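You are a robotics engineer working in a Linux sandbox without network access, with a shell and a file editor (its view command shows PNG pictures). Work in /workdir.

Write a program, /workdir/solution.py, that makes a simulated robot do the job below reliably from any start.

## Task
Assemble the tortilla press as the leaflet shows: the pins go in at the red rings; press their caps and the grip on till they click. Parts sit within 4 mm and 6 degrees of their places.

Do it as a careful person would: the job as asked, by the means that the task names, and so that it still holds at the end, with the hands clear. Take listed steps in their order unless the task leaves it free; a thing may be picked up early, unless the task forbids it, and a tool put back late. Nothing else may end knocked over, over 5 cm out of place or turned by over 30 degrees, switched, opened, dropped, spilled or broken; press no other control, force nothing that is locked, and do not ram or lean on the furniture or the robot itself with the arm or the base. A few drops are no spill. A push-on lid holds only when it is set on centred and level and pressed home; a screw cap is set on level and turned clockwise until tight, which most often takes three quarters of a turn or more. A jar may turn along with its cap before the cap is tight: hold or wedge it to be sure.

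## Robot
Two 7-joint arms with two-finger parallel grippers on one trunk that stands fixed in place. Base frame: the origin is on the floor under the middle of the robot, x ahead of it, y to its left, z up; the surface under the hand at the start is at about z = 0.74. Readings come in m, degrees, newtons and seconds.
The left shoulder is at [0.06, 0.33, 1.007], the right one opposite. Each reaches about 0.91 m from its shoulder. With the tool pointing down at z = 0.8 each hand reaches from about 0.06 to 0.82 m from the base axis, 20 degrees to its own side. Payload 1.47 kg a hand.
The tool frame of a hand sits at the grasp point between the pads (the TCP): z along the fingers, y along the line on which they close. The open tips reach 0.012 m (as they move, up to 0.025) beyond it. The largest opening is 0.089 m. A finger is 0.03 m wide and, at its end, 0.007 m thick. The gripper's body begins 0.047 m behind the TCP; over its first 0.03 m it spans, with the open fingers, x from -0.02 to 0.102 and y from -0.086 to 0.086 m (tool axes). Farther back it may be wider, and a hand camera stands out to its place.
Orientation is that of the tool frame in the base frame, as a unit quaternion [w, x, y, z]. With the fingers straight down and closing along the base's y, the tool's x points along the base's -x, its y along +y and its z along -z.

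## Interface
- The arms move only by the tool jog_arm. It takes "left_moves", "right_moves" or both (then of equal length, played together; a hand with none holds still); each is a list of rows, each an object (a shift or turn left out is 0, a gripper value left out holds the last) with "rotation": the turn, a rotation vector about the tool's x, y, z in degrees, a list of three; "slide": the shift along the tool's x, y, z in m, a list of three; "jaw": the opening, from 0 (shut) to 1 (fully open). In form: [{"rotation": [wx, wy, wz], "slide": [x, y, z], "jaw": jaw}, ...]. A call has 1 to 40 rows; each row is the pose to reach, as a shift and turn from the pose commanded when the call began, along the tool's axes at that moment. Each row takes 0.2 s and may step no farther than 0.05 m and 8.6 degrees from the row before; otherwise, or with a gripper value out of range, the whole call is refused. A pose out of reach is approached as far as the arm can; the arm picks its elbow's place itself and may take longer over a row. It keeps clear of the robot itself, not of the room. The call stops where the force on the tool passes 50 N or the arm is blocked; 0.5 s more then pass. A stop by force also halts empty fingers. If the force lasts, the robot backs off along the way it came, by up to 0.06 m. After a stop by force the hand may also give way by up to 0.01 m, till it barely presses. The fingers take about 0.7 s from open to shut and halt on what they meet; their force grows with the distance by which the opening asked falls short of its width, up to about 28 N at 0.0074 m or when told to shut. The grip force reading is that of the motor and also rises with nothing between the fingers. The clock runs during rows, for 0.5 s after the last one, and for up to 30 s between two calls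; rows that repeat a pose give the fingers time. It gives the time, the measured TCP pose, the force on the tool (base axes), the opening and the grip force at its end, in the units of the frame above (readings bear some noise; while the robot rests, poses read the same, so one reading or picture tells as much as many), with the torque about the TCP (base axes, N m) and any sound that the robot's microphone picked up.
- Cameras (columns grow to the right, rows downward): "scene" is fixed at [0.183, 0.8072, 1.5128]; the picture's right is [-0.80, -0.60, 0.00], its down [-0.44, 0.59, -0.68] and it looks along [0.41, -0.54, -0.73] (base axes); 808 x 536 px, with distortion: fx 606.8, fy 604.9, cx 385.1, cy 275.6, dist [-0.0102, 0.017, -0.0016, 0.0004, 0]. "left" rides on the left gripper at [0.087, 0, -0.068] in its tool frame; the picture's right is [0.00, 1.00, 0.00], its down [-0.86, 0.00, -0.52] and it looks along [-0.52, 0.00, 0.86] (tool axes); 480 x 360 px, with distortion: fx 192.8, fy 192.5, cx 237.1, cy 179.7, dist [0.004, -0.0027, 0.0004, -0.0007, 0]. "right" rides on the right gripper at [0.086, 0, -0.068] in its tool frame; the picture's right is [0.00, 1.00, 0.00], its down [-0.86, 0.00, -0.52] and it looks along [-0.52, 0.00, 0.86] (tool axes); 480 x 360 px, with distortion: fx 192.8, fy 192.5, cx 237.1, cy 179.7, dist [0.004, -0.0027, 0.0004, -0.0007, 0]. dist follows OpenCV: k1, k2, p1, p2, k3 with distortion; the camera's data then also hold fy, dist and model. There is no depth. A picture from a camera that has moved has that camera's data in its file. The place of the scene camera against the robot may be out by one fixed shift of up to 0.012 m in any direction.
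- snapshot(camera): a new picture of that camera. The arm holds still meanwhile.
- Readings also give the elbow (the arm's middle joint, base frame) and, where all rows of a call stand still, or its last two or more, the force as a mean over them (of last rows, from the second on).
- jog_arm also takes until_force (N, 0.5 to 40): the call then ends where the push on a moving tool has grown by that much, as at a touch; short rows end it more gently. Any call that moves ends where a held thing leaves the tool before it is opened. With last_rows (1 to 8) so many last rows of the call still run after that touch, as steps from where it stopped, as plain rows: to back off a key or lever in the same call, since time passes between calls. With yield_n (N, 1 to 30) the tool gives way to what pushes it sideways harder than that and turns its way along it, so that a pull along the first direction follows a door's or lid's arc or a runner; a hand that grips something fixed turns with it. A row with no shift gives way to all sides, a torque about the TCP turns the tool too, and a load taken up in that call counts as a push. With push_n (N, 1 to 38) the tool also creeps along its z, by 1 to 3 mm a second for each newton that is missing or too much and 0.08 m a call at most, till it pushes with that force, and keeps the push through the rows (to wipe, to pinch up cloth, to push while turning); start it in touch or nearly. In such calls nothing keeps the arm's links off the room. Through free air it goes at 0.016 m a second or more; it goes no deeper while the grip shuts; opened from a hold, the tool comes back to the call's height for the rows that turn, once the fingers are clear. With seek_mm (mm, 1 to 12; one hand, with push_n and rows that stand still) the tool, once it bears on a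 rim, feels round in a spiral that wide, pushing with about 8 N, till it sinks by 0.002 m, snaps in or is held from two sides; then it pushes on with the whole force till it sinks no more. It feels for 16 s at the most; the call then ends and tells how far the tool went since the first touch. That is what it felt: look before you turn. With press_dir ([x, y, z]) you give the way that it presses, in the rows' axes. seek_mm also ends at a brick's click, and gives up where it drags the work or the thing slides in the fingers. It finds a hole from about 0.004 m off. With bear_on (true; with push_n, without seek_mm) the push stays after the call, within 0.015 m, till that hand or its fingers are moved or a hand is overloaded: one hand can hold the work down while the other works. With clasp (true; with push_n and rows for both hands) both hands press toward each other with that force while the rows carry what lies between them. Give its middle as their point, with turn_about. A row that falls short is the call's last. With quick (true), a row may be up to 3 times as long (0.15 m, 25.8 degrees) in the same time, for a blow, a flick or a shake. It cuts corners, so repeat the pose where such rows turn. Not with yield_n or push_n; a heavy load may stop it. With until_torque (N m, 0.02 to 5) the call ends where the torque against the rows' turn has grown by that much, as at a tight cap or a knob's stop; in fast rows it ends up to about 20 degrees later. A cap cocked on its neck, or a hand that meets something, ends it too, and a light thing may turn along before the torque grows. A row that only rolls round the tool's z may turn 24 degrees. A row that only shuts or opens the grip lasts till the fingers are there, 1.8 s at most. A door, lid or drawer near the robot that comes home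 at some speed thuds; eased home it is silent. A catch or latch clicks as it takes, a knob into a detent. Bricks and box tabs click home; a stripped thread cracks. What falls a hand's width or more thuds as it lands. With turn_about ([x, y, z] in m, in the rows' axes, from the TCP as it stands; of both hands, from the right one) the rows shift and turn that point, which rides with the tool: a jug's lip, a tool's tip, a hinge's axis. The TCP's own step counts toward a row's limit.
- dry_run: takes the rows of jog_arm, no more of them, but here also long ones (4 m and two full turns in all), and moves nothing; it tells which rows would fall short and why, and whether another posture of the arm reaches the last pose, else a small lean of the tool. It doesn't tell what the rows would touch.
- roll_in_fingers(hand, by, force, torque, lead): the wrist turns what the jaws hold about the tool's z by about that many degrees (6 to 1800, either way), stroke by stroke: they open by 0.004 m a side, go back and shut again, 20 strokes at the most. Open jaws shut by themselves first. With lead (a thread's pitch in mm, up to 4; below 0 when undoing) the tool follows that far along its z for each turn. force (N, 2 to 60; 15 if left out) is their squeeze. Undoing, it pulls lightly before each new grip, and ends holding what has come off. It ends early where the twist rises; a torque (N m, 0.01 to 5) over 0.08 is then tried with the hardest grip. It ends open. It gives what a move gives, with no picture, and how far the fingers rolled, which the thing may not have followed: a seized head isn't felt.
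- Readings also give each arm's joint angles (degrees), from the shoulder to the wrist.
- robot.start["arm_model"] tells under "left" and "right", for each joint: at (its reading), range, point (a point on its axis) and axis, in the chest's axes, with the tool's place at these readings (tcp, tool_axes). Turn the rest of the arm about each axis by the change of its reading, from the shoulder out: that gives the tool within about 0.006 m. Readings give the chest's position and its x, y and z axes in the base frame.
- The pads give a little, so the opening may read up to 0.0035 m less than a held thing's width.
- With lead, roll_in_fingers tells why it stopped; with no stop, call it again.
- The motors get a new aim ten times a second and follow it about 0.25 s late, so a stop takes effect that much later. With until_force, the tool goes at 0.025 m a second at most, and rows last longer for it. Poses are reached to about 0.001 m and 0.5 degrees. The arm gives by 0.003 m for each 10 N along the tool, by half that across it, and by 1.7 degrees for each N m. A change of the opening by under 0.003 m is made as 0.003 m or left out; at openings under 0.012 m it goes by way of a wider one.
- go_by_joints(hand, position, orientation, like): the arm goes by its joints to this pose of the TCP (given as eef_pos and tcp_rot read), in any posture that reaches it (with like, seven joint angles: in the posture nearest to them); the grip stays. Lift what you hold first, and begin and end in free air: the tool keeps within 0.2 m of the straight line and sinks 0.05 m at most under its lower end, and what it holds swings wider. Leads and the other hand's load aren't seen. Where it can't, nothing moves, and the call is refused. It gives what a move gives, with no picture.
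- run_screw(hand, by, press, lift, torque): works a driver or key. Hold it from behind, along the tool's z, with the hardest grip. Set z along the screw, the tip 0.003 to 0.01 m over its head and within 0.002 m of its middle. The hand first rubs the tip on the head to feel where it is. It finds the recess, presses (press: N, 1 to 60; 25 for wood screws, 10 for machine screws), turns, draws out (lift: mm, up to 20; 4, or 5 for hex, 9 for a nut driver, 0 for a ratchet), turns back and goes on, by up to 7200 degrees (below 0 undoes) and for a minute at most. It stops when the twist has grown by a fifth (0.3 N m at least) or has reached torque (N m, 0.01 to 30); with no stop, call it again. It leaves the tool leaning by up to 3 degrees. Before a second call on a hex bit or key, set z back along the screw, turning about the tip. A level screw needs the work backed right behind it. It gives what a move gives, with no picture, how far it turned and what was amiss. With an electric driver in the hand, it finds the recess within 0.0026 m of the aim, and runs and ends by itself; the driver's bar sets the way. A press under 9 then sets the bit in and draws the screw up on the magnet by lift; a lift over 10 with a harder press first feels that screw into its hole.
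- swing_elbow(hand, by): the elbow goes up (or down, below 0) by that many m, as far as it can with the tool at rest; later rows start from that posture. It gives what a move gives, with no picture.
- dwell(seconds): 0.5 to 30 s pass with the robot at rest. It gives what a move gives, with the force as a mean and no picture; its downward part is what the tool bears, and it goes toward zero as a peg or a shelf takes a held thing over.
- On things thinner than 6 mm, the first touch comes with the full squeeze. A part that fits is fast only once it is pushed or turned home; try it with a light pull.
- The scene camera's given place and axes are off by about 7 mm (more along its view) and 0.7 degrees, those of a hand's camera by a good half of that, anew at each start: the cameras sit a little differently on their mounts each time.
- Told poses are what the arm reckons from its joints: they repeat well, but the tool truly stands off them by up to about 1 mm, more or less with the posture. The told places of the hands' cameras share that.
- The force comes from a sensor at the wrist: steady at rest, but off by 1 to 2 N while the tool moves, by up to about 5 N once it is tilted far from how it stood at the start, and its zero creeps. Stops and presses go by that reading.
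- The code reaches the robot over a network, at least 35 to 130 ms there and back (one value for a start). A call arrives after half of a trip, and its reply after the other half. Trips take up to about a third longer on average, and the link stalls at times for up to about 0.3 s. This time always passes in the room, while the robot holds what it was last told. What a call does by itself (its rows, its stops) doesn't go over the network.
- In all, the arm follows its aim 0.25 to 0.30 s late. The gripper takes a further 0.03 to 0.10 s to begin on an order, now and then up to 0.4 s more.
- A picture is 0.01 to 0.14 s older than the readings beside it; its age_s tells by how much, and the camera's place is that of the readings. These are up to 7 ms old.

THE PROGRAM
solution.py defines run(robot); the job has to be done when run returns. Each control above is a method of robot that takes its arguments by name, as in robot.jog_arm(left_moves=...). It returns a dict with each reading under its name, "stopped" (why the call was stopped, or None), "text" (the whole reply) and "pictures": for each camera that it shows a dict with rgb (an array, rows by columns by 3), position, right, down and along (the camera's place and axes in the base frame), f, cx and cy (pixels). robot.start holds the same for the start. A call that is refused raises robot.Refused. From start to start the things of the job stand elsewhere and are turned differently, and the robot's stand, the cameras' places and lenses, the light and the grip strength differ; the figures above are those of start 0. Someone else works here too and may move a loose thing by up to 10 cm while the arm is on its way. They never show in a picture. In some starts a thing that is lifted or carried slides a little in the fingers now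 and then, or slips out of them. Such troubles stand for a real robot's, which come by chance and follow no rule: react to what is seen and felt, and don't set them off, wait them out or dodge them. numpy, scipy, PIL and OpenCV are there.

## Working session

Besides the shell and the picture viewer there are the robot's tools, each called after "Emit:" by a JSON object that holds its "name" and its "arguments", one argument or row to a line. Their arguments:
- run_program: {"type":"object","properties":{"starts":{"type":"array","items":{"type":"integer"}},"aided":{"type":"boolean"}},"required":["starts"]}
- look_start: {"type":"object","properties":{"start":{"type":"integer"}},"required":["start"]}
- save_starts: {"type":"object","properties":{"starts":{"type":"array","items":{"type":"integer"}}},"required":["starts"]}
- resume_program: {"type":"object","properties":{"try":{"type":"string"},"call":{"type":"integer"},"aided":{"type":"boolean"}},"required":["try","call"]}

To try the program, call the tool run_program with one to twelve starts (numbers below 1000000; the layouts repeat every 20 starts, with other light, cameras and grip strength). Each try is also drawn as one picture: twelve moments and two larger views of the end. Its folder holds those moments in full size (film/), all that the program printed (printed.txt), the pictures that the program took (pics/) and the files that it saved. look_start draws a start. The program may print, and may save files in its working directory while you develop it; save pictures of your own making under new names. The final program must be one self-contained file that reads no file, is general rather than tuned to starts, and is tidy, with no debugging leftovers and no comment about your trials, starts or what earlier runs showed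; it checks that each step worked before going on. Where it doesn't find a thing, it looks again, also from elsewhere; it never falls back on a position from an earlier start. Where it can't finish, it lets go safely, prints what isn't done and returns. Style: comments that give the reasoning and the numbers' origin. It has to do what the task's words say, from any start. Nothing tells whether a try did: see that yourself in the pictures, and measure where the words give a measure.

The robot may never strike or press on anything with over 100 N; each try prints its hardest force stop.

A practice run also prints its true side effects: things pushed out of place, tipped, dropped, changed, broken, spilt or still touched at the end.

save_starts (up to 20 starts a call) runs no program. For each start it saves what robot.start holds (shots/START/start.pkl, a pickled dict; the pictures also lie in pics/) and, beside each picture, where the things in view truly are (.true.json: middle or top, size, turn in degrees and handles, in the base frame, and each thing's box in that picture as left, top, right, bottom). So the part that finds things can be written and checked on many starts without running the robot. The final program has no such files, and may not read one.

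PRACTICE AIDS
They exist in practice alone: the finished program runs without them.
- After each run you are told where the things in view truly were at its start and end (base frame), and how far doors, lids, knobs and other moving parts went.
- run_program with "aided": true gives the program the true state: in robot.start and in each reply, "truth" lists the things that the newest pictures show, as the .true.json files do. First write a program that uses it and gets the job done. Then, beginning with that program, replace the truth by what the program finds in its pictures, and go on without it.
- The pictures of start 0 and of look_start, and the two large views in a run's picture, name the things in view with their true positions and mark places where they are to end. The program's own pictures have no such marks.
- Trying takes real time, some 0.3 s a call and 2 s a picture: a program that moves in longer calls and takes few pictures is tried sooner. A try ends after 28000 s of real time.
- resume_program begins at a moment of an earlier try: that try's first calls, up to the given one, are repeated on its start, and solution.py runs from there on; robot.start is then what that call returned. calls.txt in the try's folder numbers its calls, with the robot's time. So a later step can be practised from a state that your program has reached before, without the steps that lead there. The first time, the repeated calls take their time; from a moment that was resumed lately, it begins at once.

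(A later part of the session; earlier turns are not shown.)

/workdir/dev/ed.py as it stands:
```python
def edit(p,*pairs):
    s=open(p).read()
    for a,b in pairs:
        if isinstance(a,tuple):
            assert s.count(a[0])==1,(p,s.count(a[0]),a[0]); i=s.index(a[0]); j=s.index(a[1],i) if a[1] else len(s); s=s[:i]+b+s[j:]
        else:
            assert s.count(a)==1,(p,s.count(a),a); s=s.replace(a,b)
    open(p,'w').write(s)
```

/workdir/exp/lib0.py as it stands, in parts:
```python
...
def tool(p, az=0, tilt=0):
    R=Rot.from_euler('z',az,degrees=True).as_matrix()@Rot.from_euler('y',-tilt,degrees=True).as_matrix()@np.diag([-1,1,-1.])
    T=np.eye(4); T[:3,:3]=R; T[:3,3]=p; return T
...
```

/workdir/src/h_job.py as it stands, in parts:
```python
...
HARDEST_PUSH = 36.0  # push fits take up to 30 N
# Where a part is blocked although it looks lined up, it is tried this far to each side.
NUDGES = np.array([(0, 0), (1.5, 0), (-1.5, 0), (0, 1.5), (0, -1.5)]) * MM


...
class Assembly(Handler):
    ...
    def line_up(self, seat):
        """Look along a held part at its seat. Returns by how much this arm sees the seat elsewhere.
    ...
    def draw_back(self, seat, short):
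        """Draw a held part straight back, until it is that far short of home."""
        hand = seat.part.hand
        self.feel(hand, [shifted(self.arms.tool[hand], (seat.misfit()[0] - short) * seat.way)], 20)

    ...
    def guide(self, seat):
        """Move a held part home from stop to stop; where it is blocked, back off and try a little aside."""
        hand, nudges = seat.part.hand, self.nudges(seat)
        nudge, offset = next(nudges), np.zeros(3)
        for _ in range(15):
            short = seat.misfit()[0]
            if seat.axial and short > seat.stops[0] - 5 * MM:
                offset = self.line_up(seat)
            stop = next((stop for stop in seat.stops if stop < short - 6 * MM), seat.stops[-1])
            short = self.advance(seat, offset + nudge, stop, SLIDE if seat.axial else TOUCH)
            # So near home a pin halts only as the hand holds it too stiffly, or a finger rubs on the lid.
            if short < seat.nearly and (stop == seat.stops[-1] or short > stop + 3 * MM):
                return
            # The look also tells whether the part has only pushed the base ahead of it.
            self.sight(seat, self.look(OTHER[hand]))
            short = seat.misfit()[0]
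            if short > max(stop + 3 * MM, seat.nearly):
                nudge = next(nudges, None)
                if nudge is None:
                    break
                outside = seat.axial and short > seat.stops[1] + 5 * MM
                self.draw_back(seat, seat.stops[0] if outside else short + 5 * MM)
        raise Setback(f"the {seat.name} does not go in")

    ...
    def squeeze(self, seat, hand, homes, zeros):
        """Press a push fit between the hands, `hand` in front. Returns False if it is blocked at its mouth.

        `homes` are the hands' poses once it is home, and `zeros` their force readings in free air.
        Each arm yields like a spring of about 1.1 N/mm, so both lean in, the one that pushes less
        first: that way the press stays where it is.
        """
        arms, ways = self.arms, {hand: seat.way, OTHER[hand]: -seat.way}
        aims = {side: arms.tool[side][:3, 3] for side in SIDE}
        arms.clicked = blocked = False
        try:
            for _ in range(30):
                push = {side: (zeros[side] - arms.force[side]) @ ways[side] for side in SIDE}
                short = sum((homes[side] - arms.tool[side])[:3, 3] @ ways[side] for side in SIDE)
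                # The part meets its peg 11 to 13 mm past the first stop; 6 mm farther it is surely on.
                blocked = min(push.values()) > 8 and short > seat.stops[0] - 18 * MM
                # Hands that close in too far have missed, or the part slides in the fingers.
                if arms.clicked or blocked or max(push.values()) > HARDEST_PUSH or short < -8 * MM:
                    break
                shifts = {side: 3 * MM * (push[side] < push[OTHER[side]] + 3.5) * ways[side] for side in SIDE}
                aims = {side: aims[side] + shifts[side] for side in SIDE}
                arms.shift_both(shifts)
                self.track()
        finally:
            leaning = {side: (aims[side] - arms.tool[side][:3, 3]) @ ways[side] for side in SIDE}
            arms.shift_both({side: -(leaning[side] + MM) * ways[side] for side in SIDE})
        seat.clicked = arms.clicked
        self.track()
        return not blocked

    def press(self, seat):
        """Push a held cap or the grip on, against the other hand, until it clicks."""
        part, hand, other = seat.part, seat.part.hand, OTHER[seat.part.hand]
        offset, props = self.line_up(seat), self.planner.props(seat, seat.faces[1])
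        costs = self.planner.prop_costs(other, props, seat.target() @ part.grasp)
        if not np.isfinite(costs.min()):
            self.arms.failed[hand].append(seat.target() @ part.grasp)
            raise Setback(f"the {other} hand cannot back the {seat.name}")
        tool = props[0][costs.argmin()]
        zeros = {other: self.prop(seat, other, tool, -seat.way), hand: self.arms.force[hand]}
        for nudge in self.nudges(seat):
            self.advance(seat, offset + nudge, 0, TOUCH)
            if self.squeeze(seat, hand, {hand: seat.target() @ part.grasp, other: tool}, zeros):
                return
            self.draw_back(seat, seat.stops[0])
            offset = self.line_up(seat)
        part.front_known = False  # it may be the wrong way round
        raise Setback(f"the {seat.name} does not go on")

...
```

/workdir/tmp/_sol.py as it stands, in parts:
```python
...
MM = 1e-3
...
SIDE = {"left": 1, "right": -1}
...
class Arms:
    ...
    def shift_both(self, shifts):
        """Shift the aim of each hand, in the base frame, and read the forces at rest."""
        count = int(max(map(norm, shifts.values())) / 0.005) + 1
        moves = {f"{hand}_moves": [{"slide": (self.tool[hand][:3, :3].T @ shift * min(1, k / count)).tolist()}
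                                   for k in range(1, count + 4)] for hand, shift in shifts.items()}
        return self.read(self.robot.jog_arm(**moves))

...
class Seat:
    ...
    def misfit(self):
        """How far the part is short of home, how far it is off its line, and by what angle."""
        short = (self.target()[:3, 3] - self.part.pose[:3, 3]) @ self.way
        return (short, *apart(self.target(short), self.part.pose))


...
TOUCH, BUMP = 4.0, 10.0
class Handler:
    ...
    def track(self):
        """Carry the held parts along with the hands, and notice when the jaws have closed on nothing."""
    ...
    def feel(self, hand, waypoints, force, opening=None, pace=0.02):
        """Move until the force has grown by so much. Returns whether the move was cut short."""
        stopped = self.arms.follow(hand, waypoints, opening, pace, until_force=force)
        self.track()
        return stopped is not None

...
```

```bash
cd /workdir && cat > tmp/e1.py <<'E'
import sys; sys.path.insert(0,'dev')
from ed import edit
edit('src/h_job.py',
("""# Where a part is blocked although it looks lined up, it is tried this far to each side.
NUDGES = np.array([(0, 0), (1.5, 0), (-1.5, 0), (0, 1.5), (0, -1.5)]) * MM
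""","""# Where a part is blocked although it looks lined up, it is tried this far aside. For what goes in
# level the first number is the height, which a camera above it measures worst.
NUDGES = np.array([(0, 0), (1.5, 0), (-1.5, 0), (0, 1.5), (0, -1.5), (-3, 0), (3, 0)]) * MM
"""),
("""                # The part meets its peg 11 to 13 mm past the first stop; 6 mm farther it is surely on.
                blocked = min(push.values()) > 8 and short > seat.stops[0] - 18 * MM
""","""                # A held part meets its peg 11 to 13 mm past the first stop; 6 mm farther it is surely on.
                blocked = seat.part.hand and min(push.values()) > 8 and short > seat.stops[0] - 18 * MM
"""),
("""                arms.shift_both(shifts)
                self.track()
""","""                if arms.shift_both(shifts):  # after a stop the arms no longer lean in
                    aims = {side: arms.tool[side][:3, 3] for side in SIDE}
                    break
                self.track()
"""),
("""            self.draw_back(seat, seat.stops[0])
            offset = self.line_up(seat)
        part.front_known""","""            self.draw_back(seat, seat.stops[0])
            self.feel(other, [tool], TOUCH, pace=0.004)  # the pin may have been pushed back
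            offset = self.line_up(seat)
        part.front_known"""),
("for _ in range(15):\n            short = seat.misfit()[0]","for _ in range(len(seat.stops) + 2 * len(NUDGES)):\n            short = seat.misfit()[0]"))
E
python tmp/e1.py; grep -n -A26 "def squeeze" src/h_job.py | tail -22; for r in 018_start84 015_start75 027_start1059; do echo == $r; awk '/^STEP grip/{g=1} g&&/^ PRESS/{p=1} /^ EXAMINE|^PRINT/{p=0} p' runs/$r/log.txt | grep "PRESS\|line_up\|short\|fit grip\|jog 4.0 [LR].*w2[0-9]" | sed 's/, /,/g; s/  */ /g; s/stopped.*/T/' | cut -c1-100; done
```

```text
173-        first: that way the press stays where it is.
174-        """
175-        arms, ways = self.arms, {hand: seat.way, OTHER[hand]: -seat.way}
176-        aims = {side: arms.tool[side][:3, 3] for side in SIDE}
177-        arms.clicked = blocked = False
178-        try:
179-            for _ in range(30):
180-                push = {side: (zeros[side] - arms.force[side]) @ ways[side] for side in SIDE}
181-                short = sum((homes[side] - arms.tool[side])[:3, 3] @ ways[side] for side in SIDE)
182-                # A held part meets its peg 11 to 13 mm past the first stop; 6 mm farther it is surely on.
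183-                blocked = seat.part.hand and min(push.values()) > 8 and short > seat.stops[0] - 18 * MM
184-                # Hands that close in too far have missed, or the part slides in the fingers.
185-                if arms.clicked or blocked or max(push.values()) > HARDEST_PUSH or short < -8 * MM:
186-                    break
187-                shifts = {side: 3 * MM * (push[side] < push[OTHER[side]] + 3.5) * ways[side] for side in SIDE}
188-                aims = {side: aims[side] + shifts[side] for side in SIDE}
189-                if arms.shift_both(shifts):  # after a stop the arms no longer lean in
190-                    aims = {side: arms.tool[side][:3, 3] for side in SIDE}
191-                    break
192-                self.track()
193-        finally:
194-            leaning = {side: (aims[side] - arms.tool[side][:3, 3]) @ ways[side] for side in SIDE}
== 018_start84
 PRESS [42.1,6.7,0.8]
 fit grip 0.90 [-1.2,-0.1,1.4] [-0.0,0.8,-0.0]
 line_up [-0.0,0.0,0.0]
 short 28.2
 fit grip 0.87 [-0.2,-0.0,0.4] [-0.0,0.5,0.0]
 line_up [-0.0,0.0,0.0]
 short 28.7
 fit grip 0.88 [-0.1,0.0,0.1] [-0.0,0.2,0.0]
 line_up [0.1,2.2,0.0]
 short 28.5
 fit grip 0.90 [-0.0,-0.0,-0.0] [0.0,-0.0,0.0]
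 line_up [-1.0,-3.2,0.1]
 short 1.9
== 015_start75
 PRESS [43.5,6.3,0.7]
 fit grip 0.71 [-0.3,0.1,1.0] [-0.0,0.7,-0.0]
 line_up [-0.0,0.0,0.0]
 short 28.4
 fit grip 0.75 [-0.2,0.0,0.5] [0.0,0.6,-0.0]
 line_up [-0.0,0.0,0.0]
 short 28.3
 fit grip 0.70 [-0.1,0.0,0.2] [-0.0,0.3,-0.0]
 line_up [0.0,-0.0,-0.0]
 short 34.5
 fit grip 0.71 [-0.0,0.0,0.0] [-0.0,0.1,-0.0]
 line_up [0.7,-0.9,-0.1]
 short 41.5
== 027_start1059
 PRESS [42.2,1.5,0.2]
 fit grip 0.54 [0.3,0.4,1.2] [-0.0,-0.0,0.0]
 fit grip 0.72 [-1.2,0.4,2.3] [-0.0,-0.8,0.0]
 line_up [-0.5,-1.4,0.0]
 short 40.0
 fit grip 0.65 [0.2,0.1,0.0] [-0.0,-0.1,0.0]
 line_up [0.2,0.6,-0.0]
 short 42.4
 fit grip 0.65 [-0.0,0.0,0.0] [-0.0,0.1,0.0]
 line_up [-0.6,1.0,0.1]
 short 41.7
```

```bash
cd /workdir; ls; wc -l src/*.py; awk 'length>120' src/*.py; cat dev/build.sh
```

```text
__pycache__
bak
dev
exp
pics
runs
shots
solution.py
src
start0
tmp
   211 src/a_geometry.py
   188 src/b_parts.py
   468 src/c_vision.py
   241 src/d_world.py
   154 src/e_arms.py
   350 src/f_planner.py
   366 src/g_handler.py
   424 src/h_job.py
  2402 total
#!/bin/bash
# build.sh final | dev [experiment]
cd /workdir
if [ "$1" = final ]; then cat src/*.py | grep -v '# DEV$' > solution.py
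else cat src/*.py > solution.py; grep -q '^def run' solution.py || echo 'def run(robot): pass' >> solution.py; cat dev/rec.py $2 >> solution.py; fi
python -m py_compile solution.py && wc -l solution.py
```

```bash
cd /workdir; cat src/h_job.py
```

```text
# --------------------------------------------------------------------------------------------- job

ATTEMPTS = 8  # for each step
SLIDE = 6.0  # enough for a pin's cone to centre itself, and too little to slide the base and lid
HARDEST_PUSH = 36.0  # push fits take up to 30 N
# Where a part is blocked although it looks lined up, it is tried this far aside. For what goes in
# level the first number is the height, which a camera above it measures worst.
NUDGES = np.array([(0, 0), (1.5, 0), (-1.5, 0), (0, 1.5), (0, -1.5), (-3, 0), (3, 0)]) * MM


def leaflet_steps(world):
    """The seats of the parts, in the order in which the leaflet has them filled."""
    base, lever = world.base, world.lever
    lever_home = frame(0, (LEVER_BORE[0] - LEVER_HOLE[0]) * MM, (LEVER_BORE[1] - LEVER_HOLE[1]) * MM)
    # The grip is aimed 1 mm high: the lever can rise to meet it, but not sink.
    grip_home = frame(0, (LEVER_HALF + GRIP_HALF) * MM, (LEVER_HOLE[1] + 1) * MM, yaw=-90)

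    def hinge(name, pin, cap, bore):
        # The pin's head ends against the post with the red ring; the cap goes on its far end.
        home = frame((POST_OUTER + HEAD_HALF) * MM, bore[0] * MM, bore[1] * MM, yaw=180)
        cap_home = home @ frame((PIN_END - CAP_DEPTH + CAP_HALF) * MM, yaw=180)
        faces = (cap, cap_home @ frame(cap.shape.low[0]), 9), (pin, home @ frame(-HEAD_HALF * MM), 10.5)
        ring, post = (Part("landmark", kind) for kind in landmark_kinds(bore))
        # The tip meets the first post 99 mm short of home, the part between the posts at 75 mm
        # and the second post at 38 mm; it halts just past each. The cap meets the tip at 13 mm.
        return [Seat(f"{name} pin", pin, base, home, (122, 88, 64, 28, 0), 42, ring, faces[1:]),
                Seat(f"{name} pin's cap", cap, base, cap_home, (24, 0), 6, post, faces)]

    faces = ((world.grip, lever_home @ grip_home @ frame(-GRIP_HALF * MM), 8.5),
             (lever, lever_home @ frame(0, -LEVER_HALF * MM, LEVER_HOLE[1] * MM, yaw=90), 13))
    # The lid and the lever first halt just over the tall posts. The grip meets its peg at 29 mm.
    return [Seat("lid", world.lid, base, frame(z=LID_SEAT * MM), (92, 48, -1)),
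            *hinge("lid's", world.pins[0], world.caps[0], LID_BORE),
            Seat("lever", lever, base, lever_home, (46, 6, -1)),
            *hinge("lever's", world.pins[1], world.caps[1], LEVER_BORE),
            Seat("grip", world.grip, lever, grip_home, (42, 0), 8, lever, faces)]


class Assembly(Handler):
    """Works through the leaflet's steps, and checks each one."""

    def __init__(self, robot):
        super().__init__(robot)
        self.seats = leaflet_steps(self.world)
        self.base_lost = False

    def measure_base(self, view):
        """Measure the base as this arm sees it: a little tilt takes up the error of the arm's told pose."""
        world, base = self.world, self.world.base
        level = frame(*base.pose[:2, 3], BENCH, heading(base.pose[:, 0]))
        firm = spread(level, view.tool, (1.2,) * 3, (0.3,) * 3)
        fit, pose = world.refit(base, level, [view], firm, on_level(level))
        if fit > FAIR:
            world.put(base, pose)
        elif not world.search(base, [view]):
            self.base_lost = True
            raise Setback("the base is not where it was")

    def measure_seated(self, seat, view, unsure=False):
        """Measure a part that was left in its seat. Returns whether it is to be seen there."""
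        guess = seat.target(max(0, seat.misfit()[0]) * seat.axial)
        if seat.axial:
            firm, loose = (spread(guess, guess, (along, 1, 1), (20, 0.7, 0.7)) for along in (2.5, 14))
        else:
            hinge = guess @ frame(y=(LID_HOLE if seat.part is self.world.lid else LEVER_HOLE)[0] * MM)
            firm = spread(guess, hinge, (2, 2, 0.5), (0.3, 0.2, 2.5))
            loose = spread(guess, guess, (6, 6, 6), (4, 4, 4))
        fit, pose = self.world.refit(seat.part, guess, [view], firm, loose if unsure else firm)
        if fit > FAIR:
            self.world.put(seat.part, pose)
        return fit > FAIR

    def station_base(self, seat):
        """Slide the base by one of its posts, if the arms could hardly do the remaining steps where it is."""
        base, remaining = self.world.base, [s for s in self.seats if s.axial and not s.checked]
        plan = self.planner.better_station(remaining, 1.6 if seat.tries < 3 else 0.8)
        if plan:
            hand, grasp, width, end = plan
            self.pick(base, hand, grasp, width)
            self.feel(hand, [end @ base.grasp], 20)
            self.let_go(hand, width)
            self.measure_base(self.inspect(base))

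    def watch(self, seat):
        """Put the free hand where it sees the press, and the lid or lever from the side; returns its view."""
        part, base = seat.part, self.world.base
        points = [carry(thing.pose, thing.shape.corners) for thing in (base, seat.anchor if seat.axial else part)]
        rays = [base.pose[:3, :3] @ (x, y, -1.3) for x in (-1, 1) for y in (-0.7, 0, 0.7)] + [-UP] * seat.axial
        return self.observe(np.vstack(points) + 3 * MM * UP, 0.28, rays, [seat.target() @ part.grasp])

    def sight(self, seat, view):
        """Measure the press in the watching hand's view, and the held part too if it is a big one."""
        self.measure_base(view)
        if seat.anchor is not self.world.base:
            self.measure_seated(seat.anchor.seat, view)
        if not seat.axial:
            self.check_hold(seat.part, view)
        _, off, angle = seat.misfit()
        if off > 0.015 or angle > 20:
            raise Setback(f"the {seat.name} is far off its line")

    def line_up(self, seat):
        """Look along a held part at its seat. Returns by how much this arm sees the seat elsewhere.

        With both in one picture, the errors of the arms' told poses drop out.
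        """
        part, landmark, expected = seat.part, seat.landmark, seat.anchor.pose
        view = self.look(part.hand)
        self.check_hold(part, view)
        height = 1.5 if seat.anchor is self.world.base else 0.2  # the lever's outline tells little of its height
        errors = spread(expected, expected @ seat.home, (0.7, 2.5, height), (0.2,) * 3)
        others = self.world.things(seat.anchor)
        pose = fit_pose(landmark, expected, errors, [view], others)
        point = carry(seat.target(seat.stops[0]), part.shape.high * (1, 0, 0))
        seen = agreement(landmark, pose, [view], others) > FAIR
        return seen * (carry(pose @ inv(expected), point) - point)

    def advance(self, seat, offset, stop, force):
        """Bring a held part onto its line, `offset` aside, and along it to a stop. Returns how far it got."""
        part = seat.part
        poses = [shifted(seat.target(short), offset) @ part.grasp for short in (seat.misfit()[0], stop)]
        self.feel(part.hand, poses, force, pace=0.003)
        return seat.misfit()[0]

    def draw_back(self, seat, short):
        """Draw a held part straight back, until it is that far short of home."""
        hand = seat.part.hand
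        self.feel(hand, [shifted(self.arms.tool[hand], (seat.misfit()[0] - short) * seat.way)], 20)

    def nudges(self, seat):
        axes = (seat.anchor.pose @ seat.home)[:3, :3].T
        return iter(NUDGES @ axes[[2, 1] if seat.axial else [0, 1]])

    def guide(self, seat):
        """Move a held part home from stop to stop; where it is blocked, back off and try a little aside."""
        hand, nudges = seat.part.hand, self.nudges(seat)
        nudge, offset = next(nudges), np.zeros(3)
        for _ in range(len(seat.stops) + 2 * len(NUDGES)):
            short = seat.misfit()[0]
            if seat.axial and short > seat.stops[0] - 5 * MM:
                offset = self.line_up(seat)
            stop = next((stop for stop in seat.stops if stop < short - 6 * MM), seat.stops[-1])
            short = self.advance(seat, offset + nudge, stop, SLIDE if seat.axial else TOUCH)
            # So near home a pin halts only as the hand holds it too stiffly, or a finger rubs on the lid.
            if short < seat.nearly and (stop == seat.stops[-1] or short > stop + 3 * MM):
                return
            # The look also tells whether the part has only pushed the base ahead of it.
            self.sight(seat, self.look(OTHER[hand]))
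            short = seat.misfit()[0]
            if short > max(stop + 3 * MM, seat.nearly):
                nudge = next(nudges, None)
                if nudge is None:
                    break
                outside = seat.axial and short > seat.stops[1] + 5 * MM
                self.draw_back(seat, seat.stops[0] if outside else short + 5 * MM)
        raise Setback(f"the {seat.name} does not go in")

    def prop(self, seat, hand, tool, way, short=0.0):
        """Bring a hand's shut fingertips along `way` up to a face. Returns the force reading in free air."""
        self.travel(hand, shifted(tool, -(short + LEAD_IN) * way), 0, [shifted(tool, 0.005 * way)])
        zero = self.arms.force[hand]
        self.feel(hand, [tool], TOUCH if seat.snaps else SLIDE, pace=0.004)
        self.busy.add(hand)
        return zero

    def squeeze(self, seat, hand, homes, zeros):
        """Press a push fit between the hands, `hand` in front. Returns False if it is blocked at its mouth.

        `homes` are the hands' poses once it is home, and `zeros` their force readings in free air.
        Each arm yields like a spring of about 1.1 N/mm, so both lean in, the one that pushes less
        first: that way the press stays where it is.
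        """
        arms, ways = self.arms, {hand: seat.way, OTHER[hand]: -seat.way}
        aims = {side: arms.tool[side][:3, 3] for side in SIDE}
        arms.clicked = blocked = False
        try:
            for _ in range(30):
                push = {side: (zeros[side] - arms.force[side]) @ ways[side] for side in SIDE}
                short = sum((homes[side] - arms.tool[side])[:3, 3] @ ways[side] for side in SIDE)
                # A held part meets its peg 11 to 13 mm past the first stop; 6 mm farther it is surely on.
                blocked = seat.part.hand and min(push.values()) > 8 and short > seat.stops[0] - 18 * MM
                # Hands that close in too far have missed, or the part slides in the fingers.
                if arms.clicked or blocked or max(push.values()) > HARDEST_PUSH or short < -8 * MM:
                    break
                shifts = {side: 3 * MM * (push[side] < push[OTHER[side]] + 3.5) * ways[side] for side in SIDE}
                aims = {side: aims[side] + shifts[side] for side in SIDE}
                if arms.shift_both(shifts):  # after a stop the arms no longer lean in
                    aims = {side: arms.tool[side][:3, 3] for side in SIDE}
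                    break
                self.track()
        finally:
            leaning = {side: (aims[side] - arms.tool[side][:3, 3]) @ ways[side] for side in SIDE}
            arms.shift_both({side: -(leaning[side] + MM) * ways[side] for side in SIDE})
        seat.clicked = arms.clicked
        self.track()
        return not blocked

    def press(self, seat):
        """Push a held cap or the grip on, against the other hand, until it clicks."""
        part, hand, other = seat.part, seat.part.hand, OTHER[seat.part.hand]
        offset, props = self.line_up(seat), self.planner.props(seat, seat.faces[1])
        costs = self.planner.prop_costs(other, props, seat.target() @ part.grasp)
        if not np.isfinite(costs.min()):
            self.arms.failed[hand].append(seat.target() @ part.grasp)
            raise Setback(f"the {other} hand cannot back the {seat.name}")
        tool = props[0][costs.argmin()]
        zeros = {other: self.prop(seat, other, tool, -seat.way), hand: self.arms.force[hand]}
        for nudge in self.nudges(seat):
            self.advance(seat, offset + nudge, 0, TOUCH)
            if self.squeeze(seat, hand, {hand: seat.target() @ part.grasp, other: tool}, zeros):
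                return
            self.draw_back(seat, seat.stops[0])
            self.feel(other, [tool], TOUCH, pace=0.004)  # the pin may have been pushed back
            offset = self.line_up(seat)
        part.front_known = False  # it may be the wrong way round
        raise Setback(f"the {seat.name} does not go on")

    def finish(self, seat):
        """Push a part that is nearly home the rest of the way with shut fingertips, a push fit from both ends."""
        shorts = max(0, seat.misfit()[0]), 0
        props = [self.planner.props(seat, face, short) for face, short in zip(seat.faces, shorts)]
        costs = self.planner.tip_costs(*props)
        if not np.isfinite(costs.min()):
            self.world.mounted.remove(seat.part)
            raise Setback("the fingertips cannot get at it")
        side, *choices = np.unravel_index(costs.argmin(), costs.shape)
        hand = list(SIDE)[side]
        ways = {hand: seat.way, OTHER[hand]: -seat.way}
        homes = {side: poses[k] for side, (poses, _), k in zip(ways, props, choices)}
        zeros = {side: self.prop(seat, side, homes[side], ways[side], shorts[side != hand]) for side in reversed(homes)}
        if seat.snaps:
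            self.squeeze(seat, hand, homes, zeros)
        self.world.put(seat.part, seat.target((homes[hand] - self.arms.tool[hand])[:3, 3] @ seat.way))
        for side in homes:
            self.stand_off(side, ways[side])

    def stand_off(self, hand, way):
        self.feel(hand, [shifted(self.arms.tool[hand], -0.02 * way)], BUMP)
        self.busy.discard(hand)

    def mount(self, seat):
        part = seat.part
        end = self.fetch(part, self.planner.goal_for(seat))
        hand = part.hand
        short, off, _ = seat.misfit()
        if off > 0.005 or short > seat.stops[0]:
            hover = shifted(end, -seat.stops[0] * seat.way)
            self.travel(hand, hover @ part.grasp, onward=[end @ part.grasp])
        self.busy = {hand}
        self.sight(seat, self.watch(seat))
        if seat.snaps:
            self.press(seat)
        else:
            self.guide(seat)
        self.world.mounted.append(part)
        self.let_go(hand, part.width)
        if seat.snaps:
            self.stand_off(OTHER[hand], -seat.way)
        self.busy = set()

    def examine(self, seat):
        """Look from up to three sides whether a part is home or nearly; if not, it counts as loose again."""
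        part, seen = seat.part, False
        for ray in ((0, 0, -1), (0.6, 0.6, -1), (-0.6, -0.6, -1)):
            view = self.inspect(part, self.world.base.pose[:3, :3] @ ray)
            self.measure_base(view)
            for earlier in self.seats[:self.seats.index(seat)]:
                if not earlier.axial:
                    self.measure_seated(earlier, view)
            seen |= self.measure_seated(seat, view, unsure=not seat.clicked)
            if part.kind.nose and self.world.front_signs(part, view)[3] < -PLAIN:
                part.front_known, seen = False, True
                break
            short, off, angle = seat.misfit()
            # A part on its line may have come out a little as the fingers let go.
            near = short < seat.nearly * (1.5 if seat.axial else 1)
            if seat.clicked or (seen and near and off < 0.003 and angle < 4):
                return
        self.world.mounted.remove(part)
        part.pose, part.fallen = part.pose if seen else None, not seen
        raise Setback("it is not in its place")

    def recover(self, seat):
        """After a setback, draw both hands back from the press; a held part stays held."""
        self.busy = set()
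        for hand in SIDE:
            tool = self.arms.tool[hand]
            if hand == seat.part.hand:
                short, off, _ = seat.misfit()
                if off < 0.015 and short < seat.stops[0]:
                    self.draw_back(seat, seat.stops[0])
            elif self.held(hand):
                self.let_go(hand, self.held(hand).width)
            elif self.clearance(hand, tool, self.arms.opening[hand]) < 0.008:
                self.feel(hand, [tool @ HOVER], 20)

    def start_afresh(self, seat):
        """What fails again may have a hidden cause: drop the grasp, look at everything, and check the step before."""
        if seat.part.hand:
            self.put_aside(seat.part)
        self.world.take_stock(self.sweep())
        earlier = self.seats[self.seats.index(seat) - 1]
        if seat.part in self.world.pins and seat.part not in self.world.mounted and not self.base_lost:
            earlier.checked = False
            self.examine(earlier)
            # The pin's cone finds a hole from 2.7 mm off at the most.
            if abs((inv(earlier.target()) @ earlier.part.pose)[1, 3]) > 1.5 * MM:
                self.world.mounted.remove(earlier.part)
                raise Setback(f"the {earlier.name} has to be set right first")
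            earlier.checked = True

    def attempt(self, seat):
        world = self.world
        seat.tries += 1
        if seat.tries > 1:
            self.recover(seat)
        if seat.tries in (1, ATTEMPTS - 2):
            self.arms.failed = {hand: [] for hand in SIDE}
        if seat.tries % 3 == 0:
            self.start_afresh(seat)
        elif seat.tries == 1 and any(part.pose is None for part in world.parts):
            world.take_stock(self.sweep())  # a part that has not been found is an unknown obstacle
        if self.base_lost or world.base.pose is None:
            self.locate(world.base)
            self.base_lost = False
        if seat.part not in world.mounted:
            if not seat.part.hand:
                self.station_base(seat)
            self.mount(seat)
        self.examine(seat)
        if not seat.done:
            self.finish(seat)
            self.examine(seat)
        if not seat.done:
            raise Setback("it is not quite home")
        seat.checked = True

    def assemble(self):
        """Work on the first step that is not done, for as long as it has tries left. Returns whether all are."""
        while not all(seat.checked for seat in self.seats):
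            seat = next(seat for seat in self.seats if not seat.checked)
            if seat.tries >= ATTEMPTS:
                with contextlib.suppress(Setback, self.robot.Refused):
                    self.recover(seat)
                return False
            try:
                self.attempt(seat)
            except (Setback, self.robot.Refused) as setback:
                print(f"{seat.name}: {setback}")
        return True

    def skew(self):
        """Look how far the lid, the lever or the grip lies beside the base's centre line, at the worst."""
        world, view = self.world, self.inspect(self.world.lever)
        self.measure_base(view)
        parts = [part for part in (world.lid, world.lever, world.grip) if self.measure_seated(part.seat, view)]
        return max((abs((inv(world.base.pose) @ part.pose)[0, 3]) for part in parts), default=np.inf)

    def centre(self):
        """Shut the jaws on the lever and, 8 mm deep, on the lid's rib under it, which is just as wide."""
        world, width = self.world, self.world.lever.kind.pinches[0].width
        height = (LID_SEAT + RIB_TOP - 8) * MM
        grasps = np.array([frame(0, y * MM, height, roll=lean) @ tool_at((0, 0, tip_reach(width)), spin)
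                           for y in (25, 10, 40) for lean in range(-20, 21, 10) for spin in (90, -90)])
        costs = np.array([self.planner.effort(hand, world.base.pose @ grasps) for hand in SIDE])

        def room(side, k):
            gaps = [gap(hand_shape(width + 20 * MM), world.base.pose @ grasps[k] @ back, world.obstacles(), 0.006)
                    for back in (np.eye(4), HOVER)]
            return tightness(min(gaps)), (list(SIDE)[side], grasps[k])

        choice = cheapest(costs, room)[1]
        if choice is None:
            raise Setback("the fingers cannot get at the lever")
        hand, grasp = choice
        self.travel(hand, world.base.pose @ grasp @ HOVER, width + 20 * MM, [world.base.pose @ grasp])
        self.measure_base(self.look(hand))
        self.creep(hand, [world.base.pose @ grasp @ HOVER, world.base.pose @ grasp])
        self.arms.set_jaw(hand, 0)
        self.let_go(hand, width + 5 * MM)

    def straighten(self):
        """The lid and the lever have play on their pins. Centre them if need be; returns whether they are."""
        skew = np.inf
        for number in range(3):
            try:
                skew = self.skew()
                if skew < 2 * MM or number == 2:
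                    break
                self.centre()
            except (Setback, self.robot.Refused) as setback:
                print(f"straightening: {setback}")
        return skew < 4 * MM

    def leave(self):
        """Put down what is still held, and take both hands clear."""
        self.busy = set()
        for hand in SIDE:
            part = self.held(hand)
            if part:
                with contextlib.suppress(Setback, self.robot.Refused):
                    self.put_aside(part)
            if self.held(hand):
                with contextlib.suppress(Setback, self.robot.Refused):
                    self.feel(hand, [shifted(self.arms.tool[hand], -0.3 * UP)], TOUCH)
                    self.let_go(hand, part.width)
        for hand in SIDE:
            with contextlib.suppress(Setback, self.robot.Refused):
                self.clear_away(hand)


def run(robot):
    job = Assembly(robot)
    straight = False
    try:
        job.survey()
        straight = job.assemble() and job.straighten()
    except Exception as trouble:  # whatever it is, the hands must end empty and clear
        print(f"stopped: {trouble!r}")
    job.leave()
    left = [seat.name for seat in job.seats if not seat.checked] or ["centring the lid and the lever"]
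    print("The press is assembled." if straight else "Not done: " + ", ".join(left))
```

```bash
cd /workdir; cp -r src bak/src_ctx11; dev/build.sh dev
```

```text
2476 solution.py
```

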